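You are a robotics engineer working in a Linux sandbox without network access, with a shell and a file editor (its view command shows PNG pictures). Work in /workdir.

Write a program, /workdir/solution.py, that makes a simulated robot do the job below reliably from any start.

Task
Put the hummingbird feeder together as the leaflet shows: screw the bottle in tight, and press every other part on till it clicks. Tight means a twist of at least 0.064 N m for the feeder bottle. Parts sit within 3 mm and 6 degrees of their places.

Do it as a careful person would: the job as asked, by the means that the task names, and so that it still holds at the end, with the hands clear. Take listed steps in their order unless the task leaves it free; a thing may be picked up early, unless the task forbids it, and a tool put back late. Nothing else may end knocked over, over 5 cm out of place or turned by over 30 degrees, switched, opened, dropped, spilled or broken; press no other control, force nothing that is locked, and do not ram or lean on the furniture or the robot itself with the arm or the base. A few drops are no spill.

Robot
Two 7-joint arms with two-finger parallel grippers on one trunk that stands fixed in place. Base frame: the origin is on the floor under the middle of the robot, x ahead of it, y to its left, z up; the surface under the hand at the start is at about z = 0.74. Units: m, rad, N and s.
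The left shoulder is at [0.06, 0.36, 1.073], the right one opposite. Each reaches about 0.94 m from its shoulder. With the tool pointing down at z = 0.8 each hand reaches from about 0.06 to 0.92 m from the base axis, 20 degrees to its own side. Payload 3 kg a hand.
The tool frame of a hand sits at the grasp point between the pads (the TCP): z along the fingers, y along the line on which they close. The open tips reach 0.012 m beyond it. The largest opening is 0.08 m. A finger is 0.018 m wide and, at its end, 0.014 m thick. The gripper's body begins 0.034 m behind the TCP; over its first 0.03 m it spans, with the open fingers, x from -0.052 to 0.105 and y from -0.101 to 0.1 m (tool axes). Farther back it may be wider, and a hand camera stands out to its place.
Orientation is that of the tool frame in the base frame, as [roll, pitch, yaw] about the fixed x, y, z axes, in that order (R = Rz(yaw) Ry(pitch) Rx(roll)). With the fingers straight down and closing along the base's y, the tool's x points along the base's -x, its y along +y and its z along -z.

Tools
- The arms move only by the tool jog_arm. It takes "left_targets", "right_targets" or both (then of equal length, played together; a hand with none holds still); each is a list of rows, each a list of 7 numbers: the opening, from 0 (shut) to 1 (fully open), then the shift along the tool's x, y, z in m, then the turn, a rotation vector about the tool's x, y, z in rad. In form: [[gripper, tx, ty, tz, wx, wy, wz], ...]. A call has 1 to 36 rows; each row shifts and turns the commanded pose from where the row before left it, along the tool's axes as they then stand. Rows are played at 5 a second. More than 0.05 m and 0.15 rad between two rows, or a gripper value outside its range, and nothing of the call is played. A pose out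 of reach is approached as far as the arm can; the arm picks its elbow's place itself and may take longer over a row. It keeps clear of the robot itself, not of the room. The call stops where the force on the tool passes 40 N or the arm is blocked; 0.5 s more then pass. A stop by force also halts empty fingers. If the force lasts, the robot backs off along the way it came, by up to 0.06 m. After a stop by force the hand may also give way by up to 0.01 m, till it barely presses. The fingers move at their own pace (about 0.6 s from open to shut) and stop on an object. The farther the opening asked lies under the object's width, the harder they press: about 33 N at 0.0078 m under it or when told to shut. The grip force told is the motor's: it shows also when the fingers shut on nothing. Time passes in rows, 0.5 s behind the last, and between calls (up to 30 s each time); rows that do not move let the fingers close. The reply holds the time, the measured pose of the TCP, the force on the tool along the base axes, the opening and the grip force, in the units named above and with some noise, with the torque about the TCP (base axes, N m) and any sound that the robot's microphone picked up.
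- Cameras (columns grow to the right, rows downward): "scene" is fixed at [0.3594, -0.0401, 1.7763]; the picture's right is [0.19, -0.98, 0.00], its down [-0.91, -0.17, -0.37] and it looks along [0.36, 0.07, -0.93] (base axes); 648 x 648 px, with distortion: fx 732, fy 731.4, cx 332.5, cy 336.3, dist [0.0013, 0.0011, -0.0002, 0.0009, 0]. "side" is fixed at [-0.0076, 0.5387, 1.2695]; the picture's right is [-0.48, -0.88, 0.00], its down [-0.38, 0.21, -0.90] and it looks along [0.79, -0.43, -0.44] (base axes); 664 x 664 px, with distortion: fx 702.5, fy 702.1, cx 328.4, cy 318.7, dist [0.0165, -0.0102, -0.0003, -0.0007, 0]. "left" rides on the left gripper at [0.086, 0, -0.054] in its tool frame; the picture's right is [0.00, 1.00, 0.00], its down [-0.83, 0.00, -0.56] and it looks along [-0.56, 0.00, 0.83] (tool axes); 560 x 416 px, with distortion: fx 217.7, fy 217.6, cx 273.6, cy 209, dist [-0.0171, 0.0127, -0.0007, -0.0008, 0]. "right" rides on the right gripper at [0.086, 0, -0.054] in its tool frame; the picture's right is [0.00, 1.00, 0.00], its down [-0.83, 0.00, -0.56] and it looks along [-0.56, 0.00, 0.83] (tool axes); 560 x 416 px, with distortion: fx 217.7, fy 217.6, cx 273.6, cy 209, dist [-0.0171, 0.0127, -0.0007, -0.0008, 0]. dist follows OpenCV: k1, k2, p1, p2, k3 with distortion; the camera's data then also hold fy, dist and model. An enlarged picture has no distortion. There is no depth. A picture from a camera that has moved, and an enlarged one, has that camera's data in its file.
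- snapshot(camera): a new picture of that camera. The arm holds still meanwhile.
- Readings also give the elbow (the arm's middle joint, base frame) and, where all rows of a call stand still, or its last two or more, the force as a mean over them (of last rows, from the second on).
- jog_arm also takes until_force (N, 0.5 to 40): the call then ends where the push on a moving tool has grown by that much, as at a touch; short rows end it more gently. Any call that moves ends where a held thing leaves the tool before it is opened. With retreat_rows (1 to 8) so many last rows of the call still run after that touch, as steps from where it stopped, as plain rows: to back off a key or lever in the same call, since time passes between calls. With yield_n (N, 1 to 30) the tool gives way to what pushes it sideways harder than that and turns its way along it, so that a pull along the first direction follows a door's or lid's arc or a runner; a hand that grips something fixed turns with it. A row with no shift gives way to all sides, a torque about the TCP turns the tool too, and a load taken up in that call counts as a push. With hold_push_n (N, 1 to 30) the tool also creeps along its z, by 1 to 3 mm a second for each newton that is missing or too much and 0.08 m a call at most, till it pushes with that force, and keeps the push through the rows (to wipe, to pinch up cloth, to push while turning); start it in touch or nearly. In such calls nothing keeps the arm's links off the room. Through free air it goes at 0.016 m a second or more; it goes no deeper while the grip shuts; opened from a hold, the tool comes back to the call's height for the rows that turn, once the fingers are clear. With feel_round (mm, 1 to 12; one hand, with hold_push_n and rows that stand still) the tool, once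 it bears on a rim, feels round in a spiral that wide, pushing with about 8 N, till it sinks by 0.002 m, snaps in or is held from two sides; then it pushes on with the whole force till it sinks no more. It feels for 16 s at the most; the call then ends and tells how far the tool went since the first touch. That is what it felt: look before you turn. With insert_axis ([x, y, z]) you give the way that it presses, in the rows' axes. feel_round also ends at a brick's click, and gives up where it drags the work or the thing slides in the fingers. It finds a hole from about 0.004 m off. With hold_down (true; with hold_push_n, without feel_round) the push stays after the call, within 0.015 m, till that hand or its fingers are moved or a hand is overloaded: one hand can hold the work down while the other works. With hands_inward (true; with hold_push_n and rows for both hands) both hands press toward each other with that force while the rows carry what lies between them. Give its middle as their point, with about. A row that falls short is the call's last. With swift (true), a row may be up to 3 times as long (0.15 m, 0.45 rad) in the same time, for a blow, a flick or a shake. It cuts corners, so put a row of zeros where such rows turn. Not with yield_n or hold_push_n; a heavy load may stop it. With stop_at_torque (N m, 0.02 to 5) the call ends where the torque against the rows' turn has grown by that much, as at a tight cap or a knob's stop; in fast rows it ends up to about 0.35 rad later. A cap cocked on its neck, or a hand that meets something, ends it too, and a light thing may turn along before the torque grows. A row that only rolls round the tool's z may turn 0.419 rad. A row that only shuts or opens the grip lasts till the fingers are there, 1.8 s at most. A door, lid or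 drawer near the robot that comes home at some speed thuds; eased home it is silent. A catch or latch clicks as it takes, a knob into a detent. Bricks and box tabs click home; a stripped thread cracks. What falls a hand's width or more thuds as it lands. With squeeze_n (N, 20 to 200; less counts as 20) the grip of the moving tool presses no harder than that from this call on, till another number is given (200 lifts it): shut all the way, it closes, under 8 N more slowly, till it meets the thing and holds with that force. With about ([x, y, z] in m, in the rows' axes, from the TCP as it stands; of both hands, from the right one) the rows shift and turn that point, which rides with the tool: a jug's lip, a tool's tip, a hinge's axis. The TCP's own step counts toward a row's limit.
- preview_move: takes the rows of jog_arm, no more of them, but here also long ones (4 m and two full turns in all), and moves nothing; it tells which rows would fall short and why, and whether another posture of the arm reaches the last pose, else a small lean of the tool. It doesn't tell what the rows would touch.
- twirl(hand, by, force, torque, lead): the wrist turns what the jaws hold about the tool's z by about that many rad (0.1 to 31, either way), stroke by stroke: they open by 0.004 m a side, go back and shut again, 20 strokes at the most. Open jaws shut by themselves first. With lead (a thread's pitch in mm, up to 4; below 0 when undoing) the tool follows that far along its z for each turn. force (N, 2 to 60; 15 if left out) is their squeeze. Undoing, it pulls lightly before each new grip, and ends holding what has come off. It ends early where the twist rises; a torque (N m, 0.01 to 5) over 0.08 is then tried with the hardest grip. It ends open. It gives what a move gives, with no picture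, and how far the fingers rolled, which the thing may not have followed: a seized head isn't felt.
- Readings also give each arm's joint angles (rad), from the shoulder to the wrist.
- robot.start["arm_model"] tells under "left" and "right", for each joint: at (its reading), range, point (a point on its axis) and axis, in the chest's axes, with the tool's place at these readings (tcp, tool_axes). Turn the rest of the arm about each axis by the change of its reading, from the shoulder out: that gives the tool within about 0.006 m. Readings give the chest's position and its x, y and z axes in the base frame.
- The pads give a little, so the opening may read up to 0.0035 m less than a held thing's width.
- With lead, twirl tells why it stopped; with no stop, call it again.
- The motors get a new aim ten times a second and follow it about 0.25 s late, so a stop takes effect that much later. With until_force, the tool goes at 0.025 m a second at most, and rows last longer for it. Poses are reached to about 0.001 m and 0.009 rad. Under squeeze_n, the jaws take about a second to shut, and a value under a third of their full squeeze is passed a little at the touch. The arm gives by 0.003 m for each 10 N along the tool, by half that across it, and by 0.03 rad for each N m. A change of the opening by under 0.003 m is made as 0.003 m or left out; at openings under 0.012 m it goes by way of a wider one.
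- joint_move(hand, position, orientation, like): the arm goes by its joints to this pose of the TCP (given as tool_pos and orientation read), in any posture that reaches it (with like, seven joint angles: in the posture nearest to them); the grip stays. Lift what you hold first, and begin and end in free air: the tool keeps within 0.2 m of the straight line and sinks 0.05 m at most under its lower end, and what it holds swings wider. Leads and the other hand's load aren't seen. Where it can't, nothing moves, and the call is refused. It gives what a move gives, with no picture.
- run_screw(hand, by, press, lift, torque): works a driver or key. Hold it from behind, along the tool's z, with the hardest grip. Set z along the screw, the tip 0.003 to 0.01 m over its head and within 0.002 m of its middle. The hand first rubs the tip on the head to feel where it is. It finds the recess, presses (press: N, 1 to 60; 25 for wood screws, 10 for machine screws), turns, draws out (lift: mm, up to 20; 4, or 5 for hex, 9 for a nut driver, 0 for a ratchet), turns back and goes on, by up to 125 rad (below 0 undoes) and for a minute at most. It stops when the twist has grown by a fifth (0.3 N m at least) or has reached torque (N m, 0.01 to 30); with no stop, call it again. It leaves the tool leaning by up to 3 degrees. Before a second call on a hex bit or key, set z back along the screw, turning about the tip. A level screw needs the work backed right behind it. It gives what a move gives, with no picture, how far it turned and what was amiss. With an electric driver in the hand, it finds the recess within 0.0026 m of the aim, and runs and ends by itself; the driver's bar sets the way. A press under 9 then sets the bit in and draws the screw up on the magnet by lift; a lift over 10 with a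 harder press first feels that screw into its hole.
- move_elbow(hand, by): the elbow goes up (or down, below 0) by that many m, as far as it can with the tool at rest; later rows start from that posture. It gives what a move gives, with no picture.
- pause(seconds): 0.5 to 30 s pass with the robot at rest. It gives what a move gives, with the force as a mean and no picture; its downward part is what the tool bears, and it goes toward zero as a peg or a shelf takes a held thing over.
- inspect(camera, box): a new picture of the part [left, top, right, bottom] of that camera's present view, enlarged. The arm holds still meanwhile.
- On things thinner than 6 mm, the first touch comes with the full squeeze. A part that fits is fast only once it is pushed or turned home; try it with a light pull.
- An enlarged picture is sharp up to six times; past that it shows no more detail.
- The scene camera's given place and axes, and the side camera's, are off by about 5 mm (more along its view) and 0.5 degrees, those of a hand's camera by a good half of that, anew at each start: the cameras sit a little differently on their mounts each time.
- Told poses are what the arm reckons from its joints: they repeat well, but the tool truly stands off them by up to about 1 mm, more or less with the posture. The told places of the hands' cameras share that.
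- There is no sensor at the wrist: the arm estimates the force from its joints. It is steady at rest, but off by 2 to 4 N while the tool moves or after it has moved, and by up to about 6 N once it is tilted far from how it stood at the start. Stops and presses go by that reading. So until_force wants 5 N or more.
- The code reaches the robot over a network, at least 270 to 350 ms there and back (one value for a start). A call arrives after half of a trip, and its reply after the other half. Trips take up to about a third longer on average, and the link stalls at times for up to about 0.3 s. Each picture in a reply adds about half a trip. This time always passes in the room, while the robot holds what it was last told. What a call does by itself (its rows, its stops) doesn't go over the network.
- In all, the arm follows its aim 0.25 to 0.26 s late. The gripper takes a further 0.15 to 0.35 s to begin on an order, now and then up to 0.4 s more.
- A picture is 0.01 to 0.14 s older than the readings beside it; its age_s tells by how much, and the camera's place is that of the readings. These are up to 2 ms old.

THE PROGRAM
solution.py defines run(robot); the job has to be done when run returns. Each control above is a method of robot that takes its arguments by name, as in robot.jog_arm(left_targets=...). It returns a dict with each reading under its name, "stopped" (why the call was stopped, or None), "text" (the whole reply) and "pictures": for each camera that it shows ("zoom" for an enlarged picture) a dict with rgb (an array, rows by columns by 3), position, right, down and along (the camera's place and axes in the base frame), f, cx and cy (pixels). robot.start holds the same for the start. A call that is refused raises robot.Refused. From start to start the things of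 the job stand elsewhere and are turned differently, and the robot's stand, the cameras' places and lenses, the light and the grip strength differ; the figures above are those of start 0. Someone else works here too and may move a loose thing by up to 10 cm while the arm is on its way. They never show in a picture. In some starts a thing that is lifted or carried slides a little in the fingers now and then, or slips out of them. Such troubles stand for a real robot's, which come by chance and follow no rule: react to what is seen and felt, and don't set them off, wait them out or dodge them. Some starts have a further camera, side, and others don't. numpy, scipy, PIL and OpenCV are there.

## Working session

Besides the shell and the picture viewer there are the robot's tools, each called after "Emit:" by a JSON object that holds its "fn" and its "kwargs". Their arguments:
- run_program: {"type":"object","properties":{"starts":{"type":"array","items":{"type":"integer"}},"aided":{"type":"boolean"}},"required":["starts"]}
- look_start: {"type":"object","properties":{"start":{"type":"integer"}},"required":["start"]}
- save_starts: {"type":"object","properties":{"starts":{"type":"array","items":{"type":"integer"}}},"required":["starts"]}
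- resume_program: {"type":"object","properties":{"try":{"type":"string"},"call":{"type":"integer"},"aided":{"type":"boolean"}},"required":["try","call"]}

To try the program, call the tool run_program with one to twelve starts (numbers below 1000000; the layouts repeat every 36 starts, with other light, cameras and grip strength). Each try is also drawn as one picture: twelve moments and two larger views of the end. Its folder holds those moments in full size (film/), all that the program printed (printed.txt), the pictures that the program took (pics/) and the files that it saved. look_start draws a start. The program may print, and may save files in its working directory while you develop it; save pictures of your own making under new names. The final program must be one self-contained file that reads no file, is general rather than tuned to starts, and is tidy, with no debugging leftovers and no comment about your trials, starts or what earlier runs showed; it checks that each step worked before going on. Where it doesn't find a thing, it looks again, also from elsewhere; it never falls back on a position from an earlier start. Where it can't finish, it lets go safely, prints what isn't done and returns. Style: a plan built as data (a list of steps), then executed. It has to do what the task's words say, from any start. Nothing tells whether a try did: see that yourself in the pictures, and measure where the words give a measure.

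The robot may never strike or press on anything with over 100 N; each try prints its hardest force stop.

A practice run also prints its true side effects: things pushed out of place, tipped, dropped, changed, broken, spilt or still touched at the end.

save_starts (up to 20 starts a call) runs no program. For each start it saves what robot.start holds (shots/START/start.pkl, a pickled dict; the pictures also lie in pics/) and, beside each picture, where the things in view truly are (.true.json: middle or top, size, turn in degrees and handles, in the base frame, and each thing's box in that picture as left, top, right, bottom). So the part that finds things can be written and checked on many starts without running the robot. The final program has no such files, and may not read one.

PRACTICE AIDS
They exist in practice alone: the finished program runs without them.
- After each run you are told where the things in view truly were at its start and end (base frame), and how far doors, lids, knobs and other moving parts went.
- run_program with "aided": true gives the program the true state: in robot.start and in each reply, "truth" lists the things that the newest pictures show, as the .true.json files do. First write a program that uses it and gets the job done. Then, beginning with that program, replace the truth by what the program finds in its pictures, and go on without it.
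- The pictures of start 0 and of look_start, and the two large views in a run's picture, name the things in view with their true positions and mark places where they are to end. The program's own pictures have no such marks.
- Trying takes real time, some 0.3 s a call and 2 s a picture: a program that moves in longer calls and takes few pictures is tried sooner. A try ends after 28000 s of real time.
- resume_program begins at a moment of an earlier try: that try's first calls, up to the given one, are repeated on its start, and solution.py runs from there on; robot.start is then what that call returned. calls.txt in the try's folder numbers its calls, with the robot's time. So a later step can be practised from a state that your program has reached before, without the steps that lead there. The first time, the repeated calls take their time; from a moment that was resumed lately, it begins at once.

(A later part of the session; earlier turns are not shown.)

View /workdir/runs/041_start137/film.png

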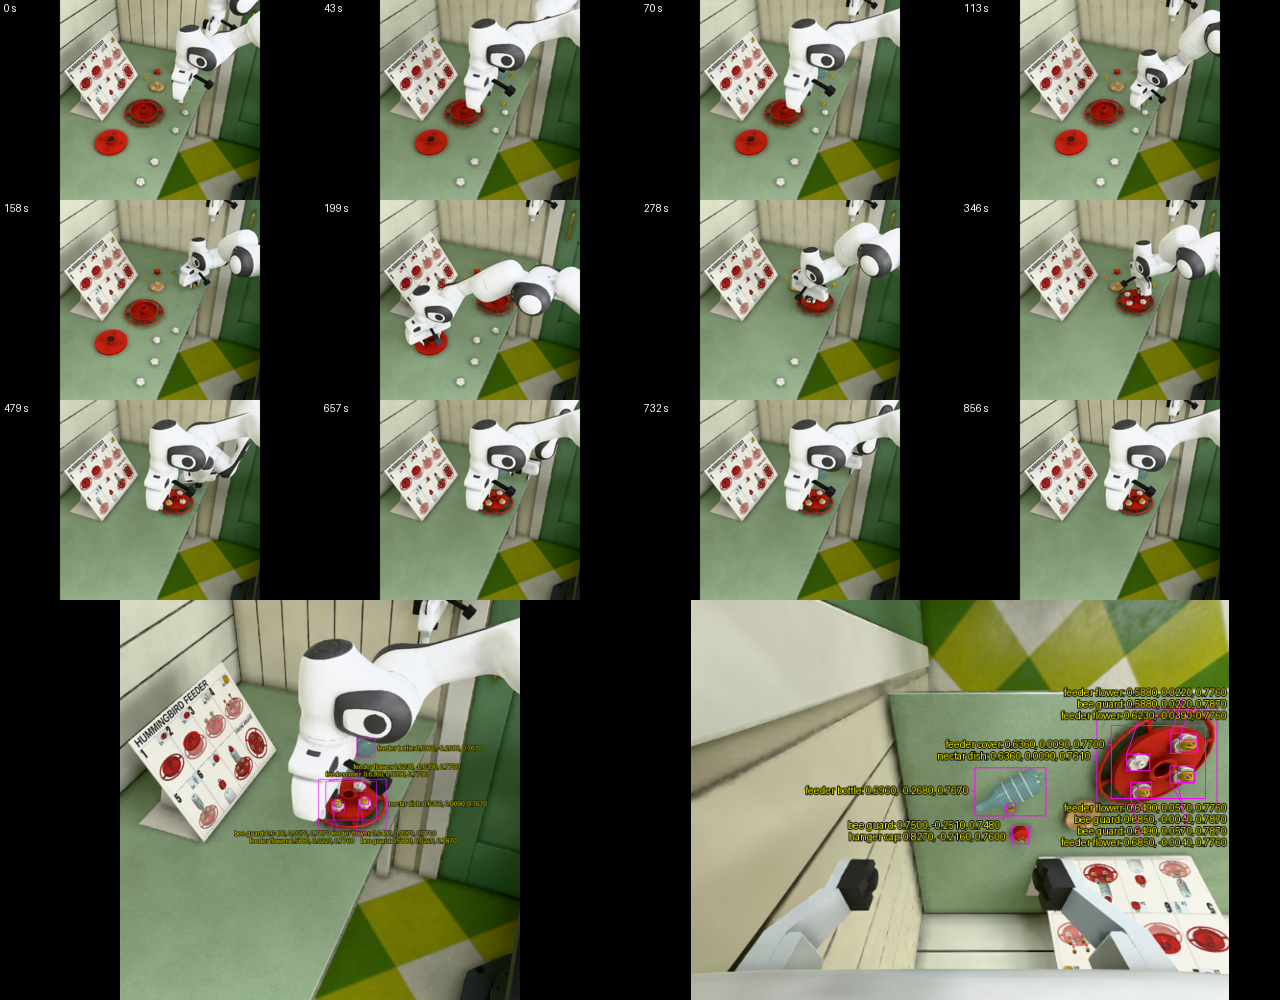

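```bash
cd /workdir && wc -l src/*.py && cat src/e_hands.py
```

```text
  211 src/a_shapes.py
  449 src/b_vision.py
  182 src/c_arm.py
  189 src/d_bench.py
  137 src/d_stray.py
  360 src/e_hands.py
  446 src/f_job.py
 1974 total


# ---------------------------------------------------------------- handling parts

EASY_REACH = 0.72       # from a shoulder, for work on the dish
PLUMB_REACH = 0.77      # from a shoulder, with the fingers straight down


def opening_for(thing):
    return thing.shape().waist + (0.016 if thing.kind is BOTTLE else 0.01)


class Hands:
    """Looking, reaching, picking up and putting down, with either arm."""

    def __init__(self, robot):
        self.arms = [Arm(robot, 'left'), Arm(robot, 'right')]
        self.bench = Bench()

    # getting about

    def route(self, arm, goal):
        """Up, across over whatever is near the way, and down."""
        body = np.vstack((finger_points(arm.gap), PALM, *(arm.load.pieces() if arm.load else ())))
        hang = max(tool[2, 3] - apply(tool, body)[:, 2].min() for tool in (arm.tool, goal))
        way = np.linspace(arm.tool[:2, 3], goal[:2, 3], 20)
        tops = [piece[:, 2].max() for thing in self.bench.things for piece in thing.pieces()
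                if length(way - thing.xy).min() < thing.kind.radius + 0.2]
        cruise = max([TABLE + 0.02, *tops]) + hang + 0.012
        return [at_height(tool, max(cruise, tool[2, 3])) for tool in (arm.tool, goal)] + [goal]

    def cross(self, arm, goal):
        """Follows the route to a pose. The upper arm twists as the hand goes about; an empty one is untwisted first."""
        if abs(arm.twist) > 0.3 and not arm.load:
            arm.move(shifted(self.route(arm, goal)[0], 0.03 * UP))
            arm.swing_to(arm.tool)
        arm.move(*self.route(arm, goal))

    def park(self, arm):
        if length(arm.tool[:3, 3] - arm.rest[:3, 3]) > 0.02:
            self.cross(arm, arm.rest)

    def give_way(self, arm):
        self.park(self.arms[self.arms[0] is arm])

    def travel(self, arm, goal):
        self.give_way(arm)
        self.cross(arm, goal)

    @staticmethod
    def swinging_pose(arm, xy):
        """The pose, high up and drawn in, from which the hand swings to point level, and back to it."""
        return hand_pose(polar(0.58, arm.bearing(xy), 1.05) + (*arm.shoulder[:2], 0), arm.bearing(xy) - 2.5 * arm.side)

    def point_down(self, arm):
        if points_level(arm.tool):
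            goal = self.swinging_pose(arm, arm.tool[:2, 3])
            arm.move(at_height(arm.tool, goal[2, 3]), placed(arm.tool, goal[:3, 3]))
            arm.swing_to(goal)

    def easiest(self, arm, tools, costs, tries=6):
        """The cheapest of these tool poses that the arm can get to, with its index; None if there is none."""
        self.give_way(arm)
        costs = costs + arm.strain(tools) + 0.12 * angle_between(tools, arm.tool)
        for index in np.argsort(costs)[:tries]:
            if np.isfinite(costs[index]) and arm.reaches(*self.route(arm, tools[index])):
                return index
        return None

    def near(self, xy, reach):
        """The arms that have this place within that distance, the nearer first."""
        arms = sorted(self.arms, key=lambda arm: length(arm.shoulder[:2] - xy))
        return [arm for arm in arms if length(arm.shoulder[:2] - xy) <= reach]

    # looking

    def survey(self):
        """Looks over the table from above, with both hands, and maps it."""
        sights = []
        for arm in self.arms:
            for x, y, yaw in ((0.54, 0.06, -0.1), (0.54, 0.34, 0.0), (0.44, 0.34, 1.1))[::arm.side]:
                yaw *= arm.side
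                self.travel(arm, hand_pose((x, y * arm.side, 1.05), yaw, (-0.2 * np.cos(yaw), 0)))
                sights.append(Sight(arm.look()))
        self.bench.things = []
        self.bench.chart(sights)
        self.search(KINDS)

    def search(self, kinds, around=None):
        """Looks from other places and sides till all loose things of these kinds are found."""
        beside = [bottle.xy + polar(0.06, k * QUARTER)[:2] for bottle in self.bench.all(BOTTLE) for k in range(4)]
        spots = [*self.bench.lookouts(), *beside]
        here = self.bench.centre() if around is None else around
        for index, xy in enumerate([here, *sorted(spots, key=lambda spot: length(spot - here))[:20]]):
            if not self.bench.missing(kinds):
                return
            self.view_from_above(self.near(xy, np.inf)[0], xy, (0, 1.2, -1.2)[index % 3])

    def view_from_above(self, arm, xy, turn=0.0):
        turns = np.array([0, 1.2, -1.2])
        place = self.bench.inland(self.drawn_in(arm, xy))
        tools = np.array([hand_pose((*place, 1.0), arm.bearing(xy) + option) for option in turns])
        choice = self.easiest(arm, tools, self.bench.risk(arm, tools, WIDEST) + np.abs(turns - turn))
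        if choice is not None:
            self.travel(arm, tools[choice])
            self.bench.note(Sight(arm.look()))

    def find(self, kind):
        """The loose things of a kind, looked for again if need be."""
        if not self.bench.all(kind):
            self.search([kind])
        if not self.bench.all(kind):
            raise Setback(f'no {kind.name} is in sight', Thing(kind, upright(self.bench.centre())))
        return self.bench.all(kind)[:self.bench.due(kind)]

    @staticmethod
    def drawn_in(arm, xy, reach=EASY_REACH):
        return arm.shoulder[:2] + polar(np.clip(length(xy - arm.shoulder[:2]), 0.36, reach), arm.bearing(xy))[:2]

    def identify(self, thing, view):
        """Measures a thing in a near view. If it is not there, or not upright, it counts as lost."""
        frame, support = measure(view, thing)
        if support < (0.6 if thing.kind in (DISH, BOTTLE) else 0.75):
            thing.doubt = 0.01
            self.bench.note(Sight(view))
            frame, support = measure(view, thing)
        if support < 0.5:
            self.bench.drop(thing)
            raise Setback(f'the {thing.kind.name} is not as it was', thing)
        self.bench.update(thing, frame, 0.0)
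        thing.doubt = 0.001
        if thing not in self.bench.things:
            self.bench.things.append(thing)

    def views_round(self, arm, xy, stances):
        """Views of a place from several sides: for each a turn of the hand and its height, higher if need be."""
        views, places = [], [self.bench.inland(self.drawn_in(arm, xy, reach)) for reach in (0.75, 0.7)]
        for turn, z in stances:
            tools = np.array([hand_pose((*place, z + rise), arm.bearing(xy) + turn * arm.side)
                              for rise in (0, 0.06, 0.12) for place in places])
            choice = self.easiest(arm, tools, self.bench.risk(arm, tools, WIDEST) + np.arange(len(tools)))
            if choice is not None:
                arm.opening = WIDEST
                self.travel(arm, tools[choice])
                views.append(arm.look())
        return views

    def calibrate(self, arm):
        """Finds how a hand's camera sits on its mount, from views of a large part all round."""
        if arm.calibrated:
            return
        target = min(self.find(DISH)[:1] + self.bench.all(COVER)[:1], key=lambda t: length(t.xy - arm.shoulder[:2]))
        views = self.views_round(arm, target.xy, ((1.3, 0.87), (0, 0.91), (-1.3, 0.87), (-2.6, 0.9), (0, 0.86)))
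        if len(views) < 3:
            raise Setback(f'the {arm.name} hand cannot look at the {target.kind.name} from enough sides')
        self.bench.note(Sight(views[-1]))
        frame, support, mount = fit(views, target, search=0.012, calibrate=True)
        if support < 0.7:
            raise Setback(f'the {arm.name} camera could not be checked against the {target.kind.name}')
        arm.eye.mount, arm.calibrated = mount, True
        self.bench.update(target, frame, 0.001)

    def inspect(self, arm, thing):
        """Goes over a thing to measure it."""
        place = (*self.drawn_in(arm, thing.xy, PLUMB_REACH), thing.middle[2] + thing.kind.height / 2 + 0.07)
        tools = np.array([hand_pose(place, arm.bearing(thing.xy) + turn) for turn in (0, 0.8, -0.8)])
        choice = self.easiest(arm, tools, self.bench.risk(arm, tools, WIDEST))
        if choice is None:
            raise Setback(f'no view of the {thing.kind.name}')
        self.travel(arm, tools[choice])
        self.identify(thing, arm.look())

    # picking up

    def grip_costs(self, arm, thing, tools, lean, without=()):
        tilt = np.pi - np.arccos(np.clip(tools[:, 2, 2], -1, 1))
        costs = self.bench.risk(arm, tools, opening_for(thing), thing, without) + arm.strain(tools)
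        costs += 5 * length(tools[:, :2, 3] - thing.xy)
        return np.where(tilt <= lean + 0.01, costs + 2.5 * tilt, np.inf)

    def can_grip(self, thing, arms, lean=np.inf, without=(), tools=None):
        """The arm that grips a thing best, leaning no more than that; None if none can."""
        tools = grips(thing) if tools is None else tools
        costs = [self.grip_costs(arm, thing, tools, lean, without).min() for arm in arms]
        return arms[np.argmin(costs)] if np.isfinite(costs).any() else None

    def pick(self, arm, thing, lean=np.inf, options=grips):
        """Looks at a thing from just over it, grips it and lifts it."""
        def choose():
            tools = options(thing)
            costs = self.grip_costs(arm, thing, tools, lean) - np.minimum(arm.strain(tools), 9)
            choice = self.easiest(arm, tools, costs)
            if choice is None:
                raise Setback(f'no way to grip the {thing.kind.name}')
            return tools[choice]

        self.calibrate(arm)
        arm.opening = WIDEST
        standoff = 0.06 if thing.kind.height < 0.1 and thing.kind.radius < 0.03 else 0.09
        for _ in range(3):
            lookout = shifted(choose(), standoff * UP)
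            self.travel(arm, lookout)
            view = arm.look()
            self.identify(thing, view)
            self.bench.note(Sight(view), thing)
            grip = choose()
            if length(grip[:2, 3] - lookout[:2, 3]) < 0.03:
                break
        self.lift(arm, thing, grip, opening_for(thing))

    def lift(self, arm, thing, grip, opening):
        arm.opening = opening
        top = max(piece[:, 2].max() for piece in thing.pieces())
        above = at_height(grip, max(top + 0.018, grip[2, 3] + 0.01))
        nearby = angle_between(grip, arm.tool) < 0.1 and length(grip[:2, 3] - arm.tool[:2, 3]) < 0.03
        self.bench.bad_poses.append(grip)
        arm.move(*[above] if nearby else self.route(arm, above))
        arm.jog(arm.rows([grip], 0.005), rest=2, until_force=10)
        if arm.tool[2, 3] > grip[2, 3] + 0.004:
            raise Setback(f'the fingers met something on the way to the {thing.kind.name}')
        arm.close_on(thing.shape())
        self.bench.bad_poses.pop()
        arm.load = thing.moved(np.linalg.inv(arm.tool))
        arm.load.pose[1, 3] -= arm.load.middle[1]
        self.bench.drop(thing)
        arm.move(shifted(arm.tool, 0.035 * UP), step=0.015)

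    def check_load(self, arm, view):
        """Measures how the load sits in the fingers, as it may have slid."""
        def from_guess(shift, play):
            guess = arm.load.moved(view.tool @ pose(shift))
            return fit([view], guess, play, view.tool[:3, :3], 0.004, held=True)

        frame, support = from_guess((0, 0, 0), (0.0005, 0.0005, 0.0012, 0.005, 0.008, 0.1))
        if support < (0.69 if arm.load.kind in (COVER, BOTTLE) else 0.55):
            slid = best_of(from_guess((x, 0, z), (0.0015, 0.0005, 0.003, 0.005, 0.08, 0.15))
                           for x, z in ((0, 0), (0, 0.004), (0, 0.008), (-0.004, 0), (0.004, 0)))
            if slid[1] > support + 0.06:
                frame, support = slid
        if support < 0.4:
            raise Setback(f'the {arm.load.kind.name} has shifted in the fingers')
        arm.load.pose = np.linalg.inv(view.tool) @ (turn_to_pegs(view, frame) if arm.load.kind is COVER else frame)

    # putting down

    def holds(self, arm, frames):
        """The tool poses that bring the load into these poses, and the risk of each."""
        tools = frames @ np.linalg.inv(arm.load.pose)
        return tools, self.bench.risk(arm, tools, opening_for(arm.load))

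    def free_poses(self, kind, resting, merit):
        """A part's resting pose, turned and moved to clear table, with the costs; merit rates for what is to come."""
        spots = GRID[::8, ::8][self.bench.margin[::8, ::8] > kind.radius + 0.02]
        turned = [pose(turn=yaw * UP) @ resting for yaw in np.arange(12) * np.pi / 6]
        frames = np.tile(turned, (len(spots), 1, 1))
        frames[:, :2, 3] += np.repeat(spots, len(turned), 0)
        corners = np.vstack(kind.outline)
        footprint = cells(carried(frames, np.vstack([corners[::len(corners) // 30] * (k, k, 1) for k in (0, 0.5, 1)])))
        room = np.minimum(self.bench.room(), self.bench.margin + 0.01)[footprint].min(1)
        frames, room = frames[room > 0.02], room[room > 0.02]
        middles = frames[:, :2, 3] + frames[:, :2, 2] * kind.height / 2
        costs = merit(frames) + sum(1.5 * (length(middles - xy) < 0.05) for xy in self.bench.bad_places)
        cramped = 20 * np.maximum(0.07 - room, 0) + 30 * np.maximum(0.125 - self.bench.leeway[cells(middles)], 0)
        return frames, costs + cramped

    def put_down(self, arm, frames, costs):
        """Sets the load down in the best of these poses."""
        kind = arm.load.kind
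        costs = costs + 3 * length(frames[:, :2, 3] - arm.tool[:2, 3])
        best = np.argsort(costs + arm.strain(frames @ np.linalg.inv(arm.load.pose)))[:300]
        tools, risk = self.holds(arm, frames[best])
        choice = self.easiest(arm, tools, costs[best] + risk, 12)
        if choice is None:
            raise Setback(f'no place to put the {kind.name}')
        self.travel(arm, shifted(tools[choice], 0.025 * UP))
        if arm.touch(tools[choice], beyond=0.012) > 0.012:
            raise Setback(f'the {kind.name} did not come down on the table')
        self.bench.things.append(replace(arm.load, pose=frames[best][choice], doubt=0.004))
        self.let_go(arm)

    def let_go(self, arm, rise=0.05):
        arm.load = None
        if arm.opening == 0:
            arm.set_fingers(arm.gap + 0.012)
        arm.move(shifted(arm.tool, rise * UP), step=0.015)

    def handy(self, frames):
        """Rates poses by how easily an arm that works on the dish takes a part from there."""
        arms = self.near(self.bench.site, EASY_REACH + 0.03) or self.arms
        reach = np.min([np.abs(length(frames[:, :2, 3] - arm.shoulder[:2]) - 0.58) for arm in arms], 0)
        return 30 * np.maximum(reach - 0.12, 0) + 8 * np.maximum(0.2 - length(frames[:, :2, 3] - self.bench.site), 0)

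    def upendable(self, frames):
        """Rates poses of the lying bottle by how easily it is stood on the peg from there."""
        arm = self.near(self.find(PEG)[0].xy, np.inf)[0]
        sample_pose = lying((0, 0), 0)
        tools = frames @ np.linalg.inv(sample_pose) @ upending_grips(sample_pose)[1]
        costs = arm.strain(tools)
        costs[costs < 2] += self.bench.risk(arm, tools[costs < 2], WIDEST)
        return 3 * np.minimum(costs, 3)

    def first_to_move(self, thing):
        """The thing, if an arm can grip it; else a neighbour that is in the way and can be gripped; else None."""
        neighbours = sorted((t for t in self.bench.things if t.kind not in (DISH, PEG) or t is thing),
                            key=lambda t: length(t.xy - thing.xy))
        for part in neighbours[:4]:
            if self.can_grip(thing, self.arms, without=[part]) and self.can_grip(part, self.arms):
                return part
        return None

    def shift(self, thing):
        """Moves a loose part to a clear and handy place or, to begin with, what keeps the fingers from it."""
        if not self.first_to_move(thing):
            nearest = self.near(thing.xy, np.inf)[0]
            self.calibrate(nearest)
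            self.inspect(nearest, thing)
        part = self.first_to_move(thing)
        if not part:
            raise Setback(f'the {thing.kind.name} is out of reach')
        arm = self.can_grip(part, self.arms)
        self.pick(arm, part)
        self.bench.bad_places.append(part.xy)
        self.put_aside(arm)

    def put_aside(self, arm):
        """Sets the load on clear table, as near upright as the hand can tilt, or the bottle back on the peg."""
        load = arm.load
        if load.kind is not BOTTLE:
            tool = hand_pose((0, 0, 0), 0, (np.clip(setting_tilt(load.pose[:3, 2]), TILTS.min(), TILTS.max()), 0))
            fingers = finger_points(opening_for(load)) - 0.0015 * tool[2, :3]
            lowest = apply(tool, np.vstack((fingers, *load.pieces())))[:, 2].min()
            resting = shifted(tool @ load.pose, (TABLE - lowest) * UP)
            return self.put_down(arm, *self.free_poses(load.kind, resting, self.handy))
        if slant(load.pose) < 2.6:
            return self.put_down(arm, *self.free_poses(BOTTLE, lying((0, 0), 0), self.upendable))
        frames = self.poses_on_peg()
        choice = self.easiest(arm, *self.holds(arm, frames))
        if choice is None:
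            raise Setback('the bottle cannot be brought over the draining peg')
        self.put_on_peg(arm, frames[choice])

    def poses_on_peg(self):
        peg = self.find(PEG)[0]
        return np.array([upright(peg.xy, yaw, TABLE + ON_PEG) for yaw in np.radians(np.arange(0, 360, 10))])

    def put_on_peg(self, arm, frame):
        """Stands the bottle that the hand holds on the draining peg, neck down."""
        self.travel(arm, shifted(frame @ np.linalg.inv(arm.load.pose), 0.05 * UP))
        self.check_load(arm, arm.look())
        goal = frame @ np.linalg.inv(arm.load.pose)
        for offset in (0, 0.004, -0.004, 0.008, -0.008):
            aim = shifted(goal, polar(offset, hand_yaw(goal)))
            arm.move(at_height(arm.tool, aim[2, 3] + 0.042), shifted(aim, 0.042 * UP), step=0.01)
            arm.move(shifted(aim, 0.036 * UP), step=0.01)
            if arm.touch(aim, beyond=0.008) < 0.008:
                self.bench.things.append(Thing(BOTTLE, frame, 0.003, 9))
                arm.load = None
                arm.set_fingers(WIDEST)
                return arm.move(arm.tool @ pose((0, 0, -0.06)), step=0.015)
        raise Setback('the bottle did not slide over the draining peg')
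```

```bash
cd /workdir && cat src/c_arm.py; cat build.sh; cat dev/trace.py; cat dev/resume.py; cat tools/lg.sh
```

```text
# ---------------------------------------------------------------- the arms

WIDEST = 0.08
DOWNWARD = pose(turn=(0, np.pi, 0))


def hand_pose(place, yaw=0.0, lean=(0, 0)):
    """The tool pointing down, turned by yaw (at 0 its camera faces ahead), then swung toward lean, by its length."""
    return pose(place, (lean[1], -lean[0], 0)) @ pose(turn=(0, 0, yaw)) @ DOWNWARD


def hand_yaw(tool):
    return np.arctan2(-tool[..., 1, 0] - tool[..., 0, 1], tool[..., 1, 1] - tool[..., 0, 0])


def hand_lean(tool):
    return polar(np.pi - slant(tool), heading(tool[:, 2]))[:2]


def points_level(tool):
    return slant(tool) < 2.25


def as_row(step):
    return (*step[:3, 3], *Rotation.from_matrix(step[:3, :3]).as_rotvec())


class Arm:
    """One arm with its gripper and camera. What it holds is its load, posed in the tool frame."""

    def __init__(self, robot, name):
        self.robot, self.name = robot, name
        self.side = 1 if name == 'left' else -1
        self.shoulder = np.add(robot.start['chest position'], robot.start['arm_model'][name]['point'][1])
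        self.rest = hand_pose((0.55, 0.38 * self.side, 1.08))
        self.read(robot.start)
        self.opening, self.load, self.held_gap = WIDEST, None, 0.0
        self.calibrated = self.clicked = False
        picture = robot.start['pictures'][name]
        camera = pose(picture['position'])
        camera[:3, :3] = Rotation.from_matrix(np.c_[picture['right'], picture['down'], picture['along']]).as_matrix()
        self.eye = Eye(np.linalg.inv(self.tool) @ camera, table_tint(picture['rgb']))

    def read(self, reply):
        turn = Rotation.from_euler('xyz', reply[f'{self.name}_orientation']).as_rotvec()
        self.tool = pose(reply[f'{self.name}_tool_pos'], turn)
        self.gap = reply[f'{self.name}_finger_gap']
        self.twist = reply[f'{self.name}_joint angles'][2]

    def call(self, control, **arguments):
        try:
            return getattr(self.robot, control)(**arguments)
        except self.robot.Refused as refusal:
            raise Setback(f'{control} was refused: {refusal}') from refusal

    def heed(self, reply):
        """Reads the reply to a move, with what was heard and whether the load is still there."""
        self.read(reply)
        for sound in re.findall('snap|click|pop', reply['text'].partition('heard')[2]):
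            self.clicked = sound != 'pop'
        if self.load and self.gap < self.held_gap - 0.008:
            lost, self.load = self.load.moved(self.tool), None
            raise Setback(f'the {lost.kind.name} slipped out of the fingers', lost)

    def bearing(self, places):
        return heading(np.moveaxis(places[..., :2] - self.shoulder[:2], -1, 0))

    def spin(self, tools):
        """How far the wrist is turned from the middle of its range."""
        return wrap(hand_yaw(tools) - self.bearing(tools[..., :3, 3]) + self.side * np.pi / 4)

    def strain(self, tools):
        """0 for an easy pose, more toward the ends of the arm's reach and the wrist's turn, inf beyond them."""
        axis = tools[..., :3, 2]
        wrist = tools[..., :3, 3] - 0.207 * axis - self.shoulder
        along = np.sum(wrist * axis, -1)
        stretch = np.hypot(length(wrist - along[..., None] * axis) - 0.088, along)
        spin = np.abs(self.spin(tools))
        strain = ramp(stretch, 0.62, 0.705) ** 2 + 2 * ramp(stretch, 0.705, 0.717) + 0.4 * ramp(spin, 1.0, 2.6) ** 2
        strain += ramp(-self.side * np.cross(wrist, axis)[..., 2] / length(wrist), 0.1, 0.5)    # the elbow swings out
        return np.where((stretch < 0.717) & (stretch > 0.26) & (spin < 2.6), strain, np.inf)

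    def forearms(self, tools, swivel):
        """For each tool pose a frame in the wrist's hinge: x back along the forearm, z along the hinge, inward.

        The elbow is taken to be up, and swung aside so that the forearm heads that much off the arm's bearing.
        """
        axis = tools[:, :3, 2]
        hinge = wrist = tools[:, :3, 3] - 0.207 * axis
        for _ in range(3):
            reach, bearing = hinge - self.shoulder, self.bearing(hinge)
            span = np.clip(length(reach), 0.2, 0.718)
            pitch = np.arcsin(reach[:, 2] / length(reach)) - np.arccos((0.0476 + span ** 2) / (0.7856 * span)) - 0.212
            along = polar(np.cos(pitch), bearing + swivel, np.sin(pitch)).T
            across = np.cross(along, axis)
            bent_back = (np.cross(reach, across)[:, 2] < 0) & (length(across) < 0.6)
            across /= (length(across) * np.where(bent_back, -1, 1))[:, None]
            hinge = wrist - 0.088 * np.cross(axis, across)
        return np.stack((-along, np.cross(along, across), -self.side * across, hinge), -1)

    def rows(self, stations, step=0.04):
        """Rows for jog_arm that lead through these poses, turning the way that the wrist can."""
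        poses = [self.tool]
        for end in stations:
            begin = poses[-1]
            turn = self.spin(end) - self.spin(begin) + wrap(self.bearing(end[:3, 3]) - self.bearing(begin[:3, 3]))
            shift, swing = end[:3, 3] - begin[:3, 3], hand_lean(end) - hand_lean(begin)
            count = int(max(length(shift) / step, np.hypot(turn, length(swing)) / 0.115)) + 1
            poses += [hand_pose(begin[:3, 3] + shift * t, hand_yaw(begin) + turn * t, hand_lean(begin) + swing * t)
                      for t in np.arange(1, count + 1) / count]
        return [as_row(np.linalg.inv(a) @ b) for a, b in zip(poses, poses[1:])]

    def targets(self, rows):
        return {f'{self.name}_targets': [[self.opening / WIDEST, *map(float, row)] for row in rows]}

    def jog(self, rows=(), rest=0, **options):
        """Plays rows, then that many that stand still, and returns the last reply."""
        rows = [*rows, *[(0,) * 6] * rest]
        for first in range(0, len(rows), 36):
            reply = self.call('jog_arm', **self.targets(rows[first:first + 36]), **options)
            self.heed(reply)
            if reply['stopped']:
                break
        return reply

    def play(self, rows, rest=2, **options):
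        stopped = self.jog(rows, rest, **options)['stopped']
        if stopped:
            raise Setback(f'the {self.name} arm {stopped}')

    def move(self, *stations, step=0.04, **options):
        self.play(self.rows(stations, step), **options)

    def swing_to(self, goal):
        """Goes to a pose by its joints, into the posture with the elbow up."""
        wrist = (1.7, 1, -2.5) if points_level(goal) else (0, 1, self.side * self.spin(goal) - np.pi / 4)
        like = (-self.side * self.bearing(goal[:3, 3]), 0.5, 0, 1.9, *wrist)
        orientation = Rotation.from_matrix(goal[:3, :3]).as_euler('xyz')
        self.heed(self.call('joint_move', hand=self.name, position=goal[:3, 3].tolist(),
                            orientation=orientation.tolist(), like=np.array(like).tolist()))

    def reaches(self, *stations):
        """Whether the robot finds that the arm can follow this way."""
        rows = self.rows(stations)
        stride = -(-len(rows) // 36)
        joined = []
        for first in range(0, len(rows), stride):
            step = np.linalg.multi_dot([np.eye(4), *(pose(row[:3], row[3:]) for row in rows[first:first + stride])])
            joined.append(as_row(step))
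        try:
            return 'every row is in reach' in self.call('preview_move', **self.targets(joined))['text']
        except Setback:
            return False

    def set_fingers(self, opening):
        self.opening = min(opening, WIDEST)
        self.jog(rest=1)

    def close_on(self, kind):
        self.set_fingers(0)
        self.held_gap = self.gap
        if not 0.4 * kind.waist < self.gap < kind.waist + 0.004:
            raise Setback(f'the fingers did not close on the {kind.name}')

    def touch(self, goal, beyond=0.004):
        """Goes toward a pose, and a little lower, till something is felt. Returns how far over it; inf for no touch."""
        stopped = self.jog(self.rows([shifted(goal, -beyond * UP)], 0.002), rest=2, until_force=6)['stopped']
        return self.tool[2, 3] - goal[2, 3] if stopped else np.inf

    def press(self, last_step=0.001):
        """Presses down, harder and harder, till a click is heard. A longer last step presses a little harder still."""
        for force in (10, 18, 25, 30):
            if not self.clicked:
                self.jog(rest=6, hold_push_n=force)
        if not self.clicked:
            self.jog(self.rows([shifted(self.tool, -0.014 * UP)], last_step), until_force=37)

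    def look(self):
        picture = self.call('snapshot', camera=self.name)['pictures'][self.name]
        return View(picture, self.eye, self.tool, self.gap, self.load)
#!/bin/bash
cd /workdir; cat src/*.py > solution.py; [ "$1" = dev ] && cat dev/trace.py >> solution.py; python3 -m pyflakes solution.py 2>/dev/null; python3 -c "import solution"; wc -l solution.py


# ---- development tracing (not part of the final program)
import time as _time, traceback as _tb, pickle as _pk
np.set_printoptions(precision=4, suppress=True, linewidth=200)
_NAME={'dish':'nectar dish','cover':'feeder cover','flower':'feeder flower','bee guard':'bee guard','hanger cap':'hanger cap','draining peg':'draining peg','bottle':'feeder bottle'}
_S={'t':0,'n':0,'truth':None,'views':[]}
_LOG=[]; _ARM=[]
def _log(*a): _LOG.append(' '.join([f"[{_S['t']:.0f}s #{_S['n']}]",*map(str,a)]))
_print=print
def print(*a):
    _log(*a)
    if not str(a[0]).startswith(('done','confirm')): _print(str(a[0])[:110])
class _Robot:
    def __init__(s,r): s._r=r; s.start=r.start; s.Refused=r.Refused
    def __getattr__(s,k):
        f=getattr(s._r,k)
        def g(**kw):
            _S['n']+=1; r=f(**kw); _S['t']=r.get('time',_S['t']); _S['r']=r
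            if r.get('truth') and r.get('pictures'): _S['truth']=r['truth']
            if 'right_elbow' in r and r['right_elbow'][1]<_S.get('ey',0): _S['ey']=r['right_elbow'][1]; _S['eyn']=_S['n']
            if k in ('jog_arm','joint_move'):
                h=kw.get('hand') or ('left' if 'left_targets' in kw else 'right'); _ARM.append(f"{_S['n']} {k[:4]} {h[0]} {np.round(r[h+'_tool_pos'],3)} e {np.round(r[h+'_elbow'],2)} q {np.round(r[h+'_joint angles'],2)}")
            extra=[l for l in r['text'].split('\n') if not l.startswith(('stops so far','left_','right_','chest','time','left joints','right joints','stopped'))]
            if k=='preview_move':
                if 'every row is in reach' not in r['text']: _log('   preview',r['text'][:130].replace('\n',' '))
            elif k=='joint_move' and (extra or r['stopped']): _log('   joint_move',r['stopped'],extra)
            elif k=='jog_arm':
                h='left' if 'left_targets' in kw else 'right'; o={a:b for a,b in kw.items() if 'targets' not in a}
                if r['stopped'] or extra or 'hold_push_n' in o: _log('   jog',h,o,r[h+'_tool_pos'],'f',r[h+'_ft_force'],'tz',r[h+'_wrist_torque'][2],'gap',r[h+'_finger_gap'],(r['stopped'] or '').split('): ')[-1][:45],[e[-110:] for e in extra] or '')
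            return r
        return g
def _true(kind,xy):
    c=[t for t in _S['truth'] or [] if t['name']==_NAME[kind.name]]
    if not c: return ''
    t=min(c,key=lambda t:length(np.array(t['centre'][:2])-xy)); return f"err={((xy-t['centre'][:2])*1e3).round(1)} z={t['foot_top_z']} tilt={t.get('tilt')}"
def _wrap(cls,name,before=None,after=None):
    f=getattr(cls,name)
    def g(self,*a,**k):
        if before: before(self,*a,**k)
        r=f(self,*a,**k)
        if after: after(self,r,*a,**k)
        return r
    setattr(cls,name,g)
_fit0=fit
def fit(*a,**k):
    r=_fit0(*a,**k); _S['sup']=round(float(r[1]),2)
    if k.get('held'): _log('   heldfit',_S['sup'])
    return r
def _look(self,v):
    r=_S['r']; pic=dict(r['pictures'][self.name]); pic['rgb']=cv2.imencode('.png',pic['rgb'])[1] if KEEP else None
    _S['views'].append(dict(n=_S['n'],hand=self.name,pic=pic,tool=self.tool,gap=self.gap,mount=self.eye.mount.copy(),table=self.eye.table,truth=r.get('truth'),load=(self.load.kind.name,self.load.pose.copy()) if self.load else None))
KEEP=True
_wrap(Arm,'look',after=_look)
_wrap(Hands,'identify',after=lambda s,r,t,v:_log('  saw',t.kind.name,t.xy,f'yaw {np.degrees(t.yaw):.1f}',_S['sup'],_true(t.kind,t.xy)))
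_wrap(Hands,'pick',before=lambda s,arm,t,*a,**k:_log(' pick',arm.name,t.kind.name,t.xy))
_wrap(Hands,'lift',after=lambda s,r,arm,t,*a,**k:_log('  holds',arm.gap,'at',arm.load.pose[:3,3]*1e3,f'lean {np.degrees(np.pi-slant(arm.tool)):.0f} spin {arm.spin(arm.tool):.2f}'))
def _cl0(s,arm,v): _S['lp']=arm.load.pose.copy()
def _cl1(s,r,arm,v):
    d=arm.load.pose@np.linalg.inv(_S['lp']); _log('  in hand: shift',((arm.load.pose-_S['lp'])[:3,3]*1e3).round(1),'turn',np.degrees(Rotation.from_matrix(d[:3,:3]).as_rotvec()).round(1),_true(arm.load.kind,arm.load.moved(arm.tool).xy))
_wrap(Hands,'check_load',_cl0,_cl1)
_wrap(Hands,'put_down',after=lambda s,r,arm,*a:_log(' put',s.bench.things[-1].kind.name,s.bench.things[-1].xy))
_wrap(Arm,'touch',before=lambda s,goal,**k:_log('  touch from',((s.tool-goal)[:3,3]*1e3).round(1)),after=lambda s,r,goal,**k:_log('  touched at',((s.tool-goal)[:3,3]*1e3).round(1)))
def _slip(s):
    _log('  RECOVER',[(t['name'][-6:],t['centre'],t['tilt']) for t in _S['truth'] or [] if t.get('tilt',0)>3 and 'bottle' not in t['name']])
_wrap(Job,'recover',after=lambda s,r,*a:_slip(s))
def _ls(s,r,arm,kind,xy,z):
    _log('  stray?',kind.name,xy,f'{z:.2f}'); _S['views'][-1]['stray']=dict(kind=kind.name,count=len(r.views),xy=xy,reach=0.3 if z==1.0 else 0.08,margin=(s.bench.margin>0),known=[(t.kind.name,t.pose.copy(),[(p.kind.name,p.pose.copy()) for p in t.fitted]) for t in s.bench.things])
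_wrap(Job,'traces_round',after=_ls)
_wrap(Traces,'pose',after=lambda s,r,*a:_log(f'   pose support {r[1]:.2f}'))
_wrap(Job,'make_room',before=lambda s,t:_log('  MAKE ROOM'))
_wrap(Job,'track_down',after=lambda s,r,l:_log('  tracked',l.kind.name,f'z {r[0].middle[2]:.3f} tilt {np.degrees(slant(r[0].pose)):.0f}' if r else 'RESTS',_S['sup'],_true(l.kind,(r[0] if r else s.bench.things[-1]).xy)))
def _sv(s,r):
    for t in s.bench.things: _log('  ',t.kind.name,t.xy.round(3),t.sightings)
    b=s.bench; im=np.dstack([np.clip(b.margin*2000,0,255),np.clip((b.backdrop-TABLE)*800,0,255),(relief(b.things)>0)*255]).astype(np.uint8)[::-1,::-1]; cv2.imwrite('map.png',im)
_wrap(Hands,'survey',after=_sv)
_wrap(Hands,'search',before=lambda s,k,*a:_log(' search',[x.name for x in s.bench.missing(k)]))
_wrap(Job,'choose_site',after=lambda s,r,*a:_log(' site',r,'dish',s.bench.all(DISH)[0].xy))
_wrap(Job,'turn_bottle',after=lambda s,r,arm,a,p:_log(f'  turned {a:.2f} dish followed {r:.2f} z {arm.tool[2,3]:.4f}'))
_run0=run
def run(robot):
    t0=_time.time()
    try: _run0(_Robot(robot))
    except Exception: _log(_tb.format_exc()); _print(_tb.format_exc()[-400:])
    _log('end; real',round(_time.time()-t0),'elbow',_S.get('ey'),_S.get('eyn')); open('arm.txt','w').write('\n'.join(_ARM)); open('log.txt','w').write('\n'.join(_LOG)+'\n'); _pk.dump(_S['views'],open('views.pkl','wb'))


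# ---- resume with cover, flowers and guards on (development only)
_r2=run
def make_plan(_mp=make_plan):
    def begin(job):
        job.bench.fitted+= [Thing(s.kind,pose(s.place)) for s in (COVER_SEAT,*FLOWER_SEATS,*GUARD_SEATS)]
        for arm in job.arms: arm.move(shifted(arm.tool,max(0,1.03-arm.tool[2,3])*UP))
        job.survey(); job.bench.site=job.find(DISH)[0].xy
    return [('begin',begin)]+_mp()[11:]
def run(robot):
    class R:
        Refused=robot.Refused
        start=dict(robot.start,arm_model={h:{'point':[None,(0.06,0.36*s,0)]} for h,s in (('left',1),('right',-1))},pictures={h:robot.snapshot(camera=h)['pictures'][h] for h in('left','right')})
        def __getattr__(s,k): return getattr(robot,k)
    _r2(R())
#!/bin/bash
# lg.sh run from to : compact log between call numbers
awk -v a=$2 -v b=$3 '{match($0,/#[0-9]+/); n=substr($0,RSTART+1,RLENGTH-1)+0; if(n>=a&&n<=b)print}' /workdir/runs/$1/log.txt | grep -v "heldfit\|touch from\|search \[\]\|RECOVER \[\]" | sed "s/the force on the tool changed by as much as w//;s/^\[[0-9]*s #/#/;s/  */ /g;s/'until_force'/uf/;s/'hold_push_n'/hp/" | cut -c1-${4:-190}
```

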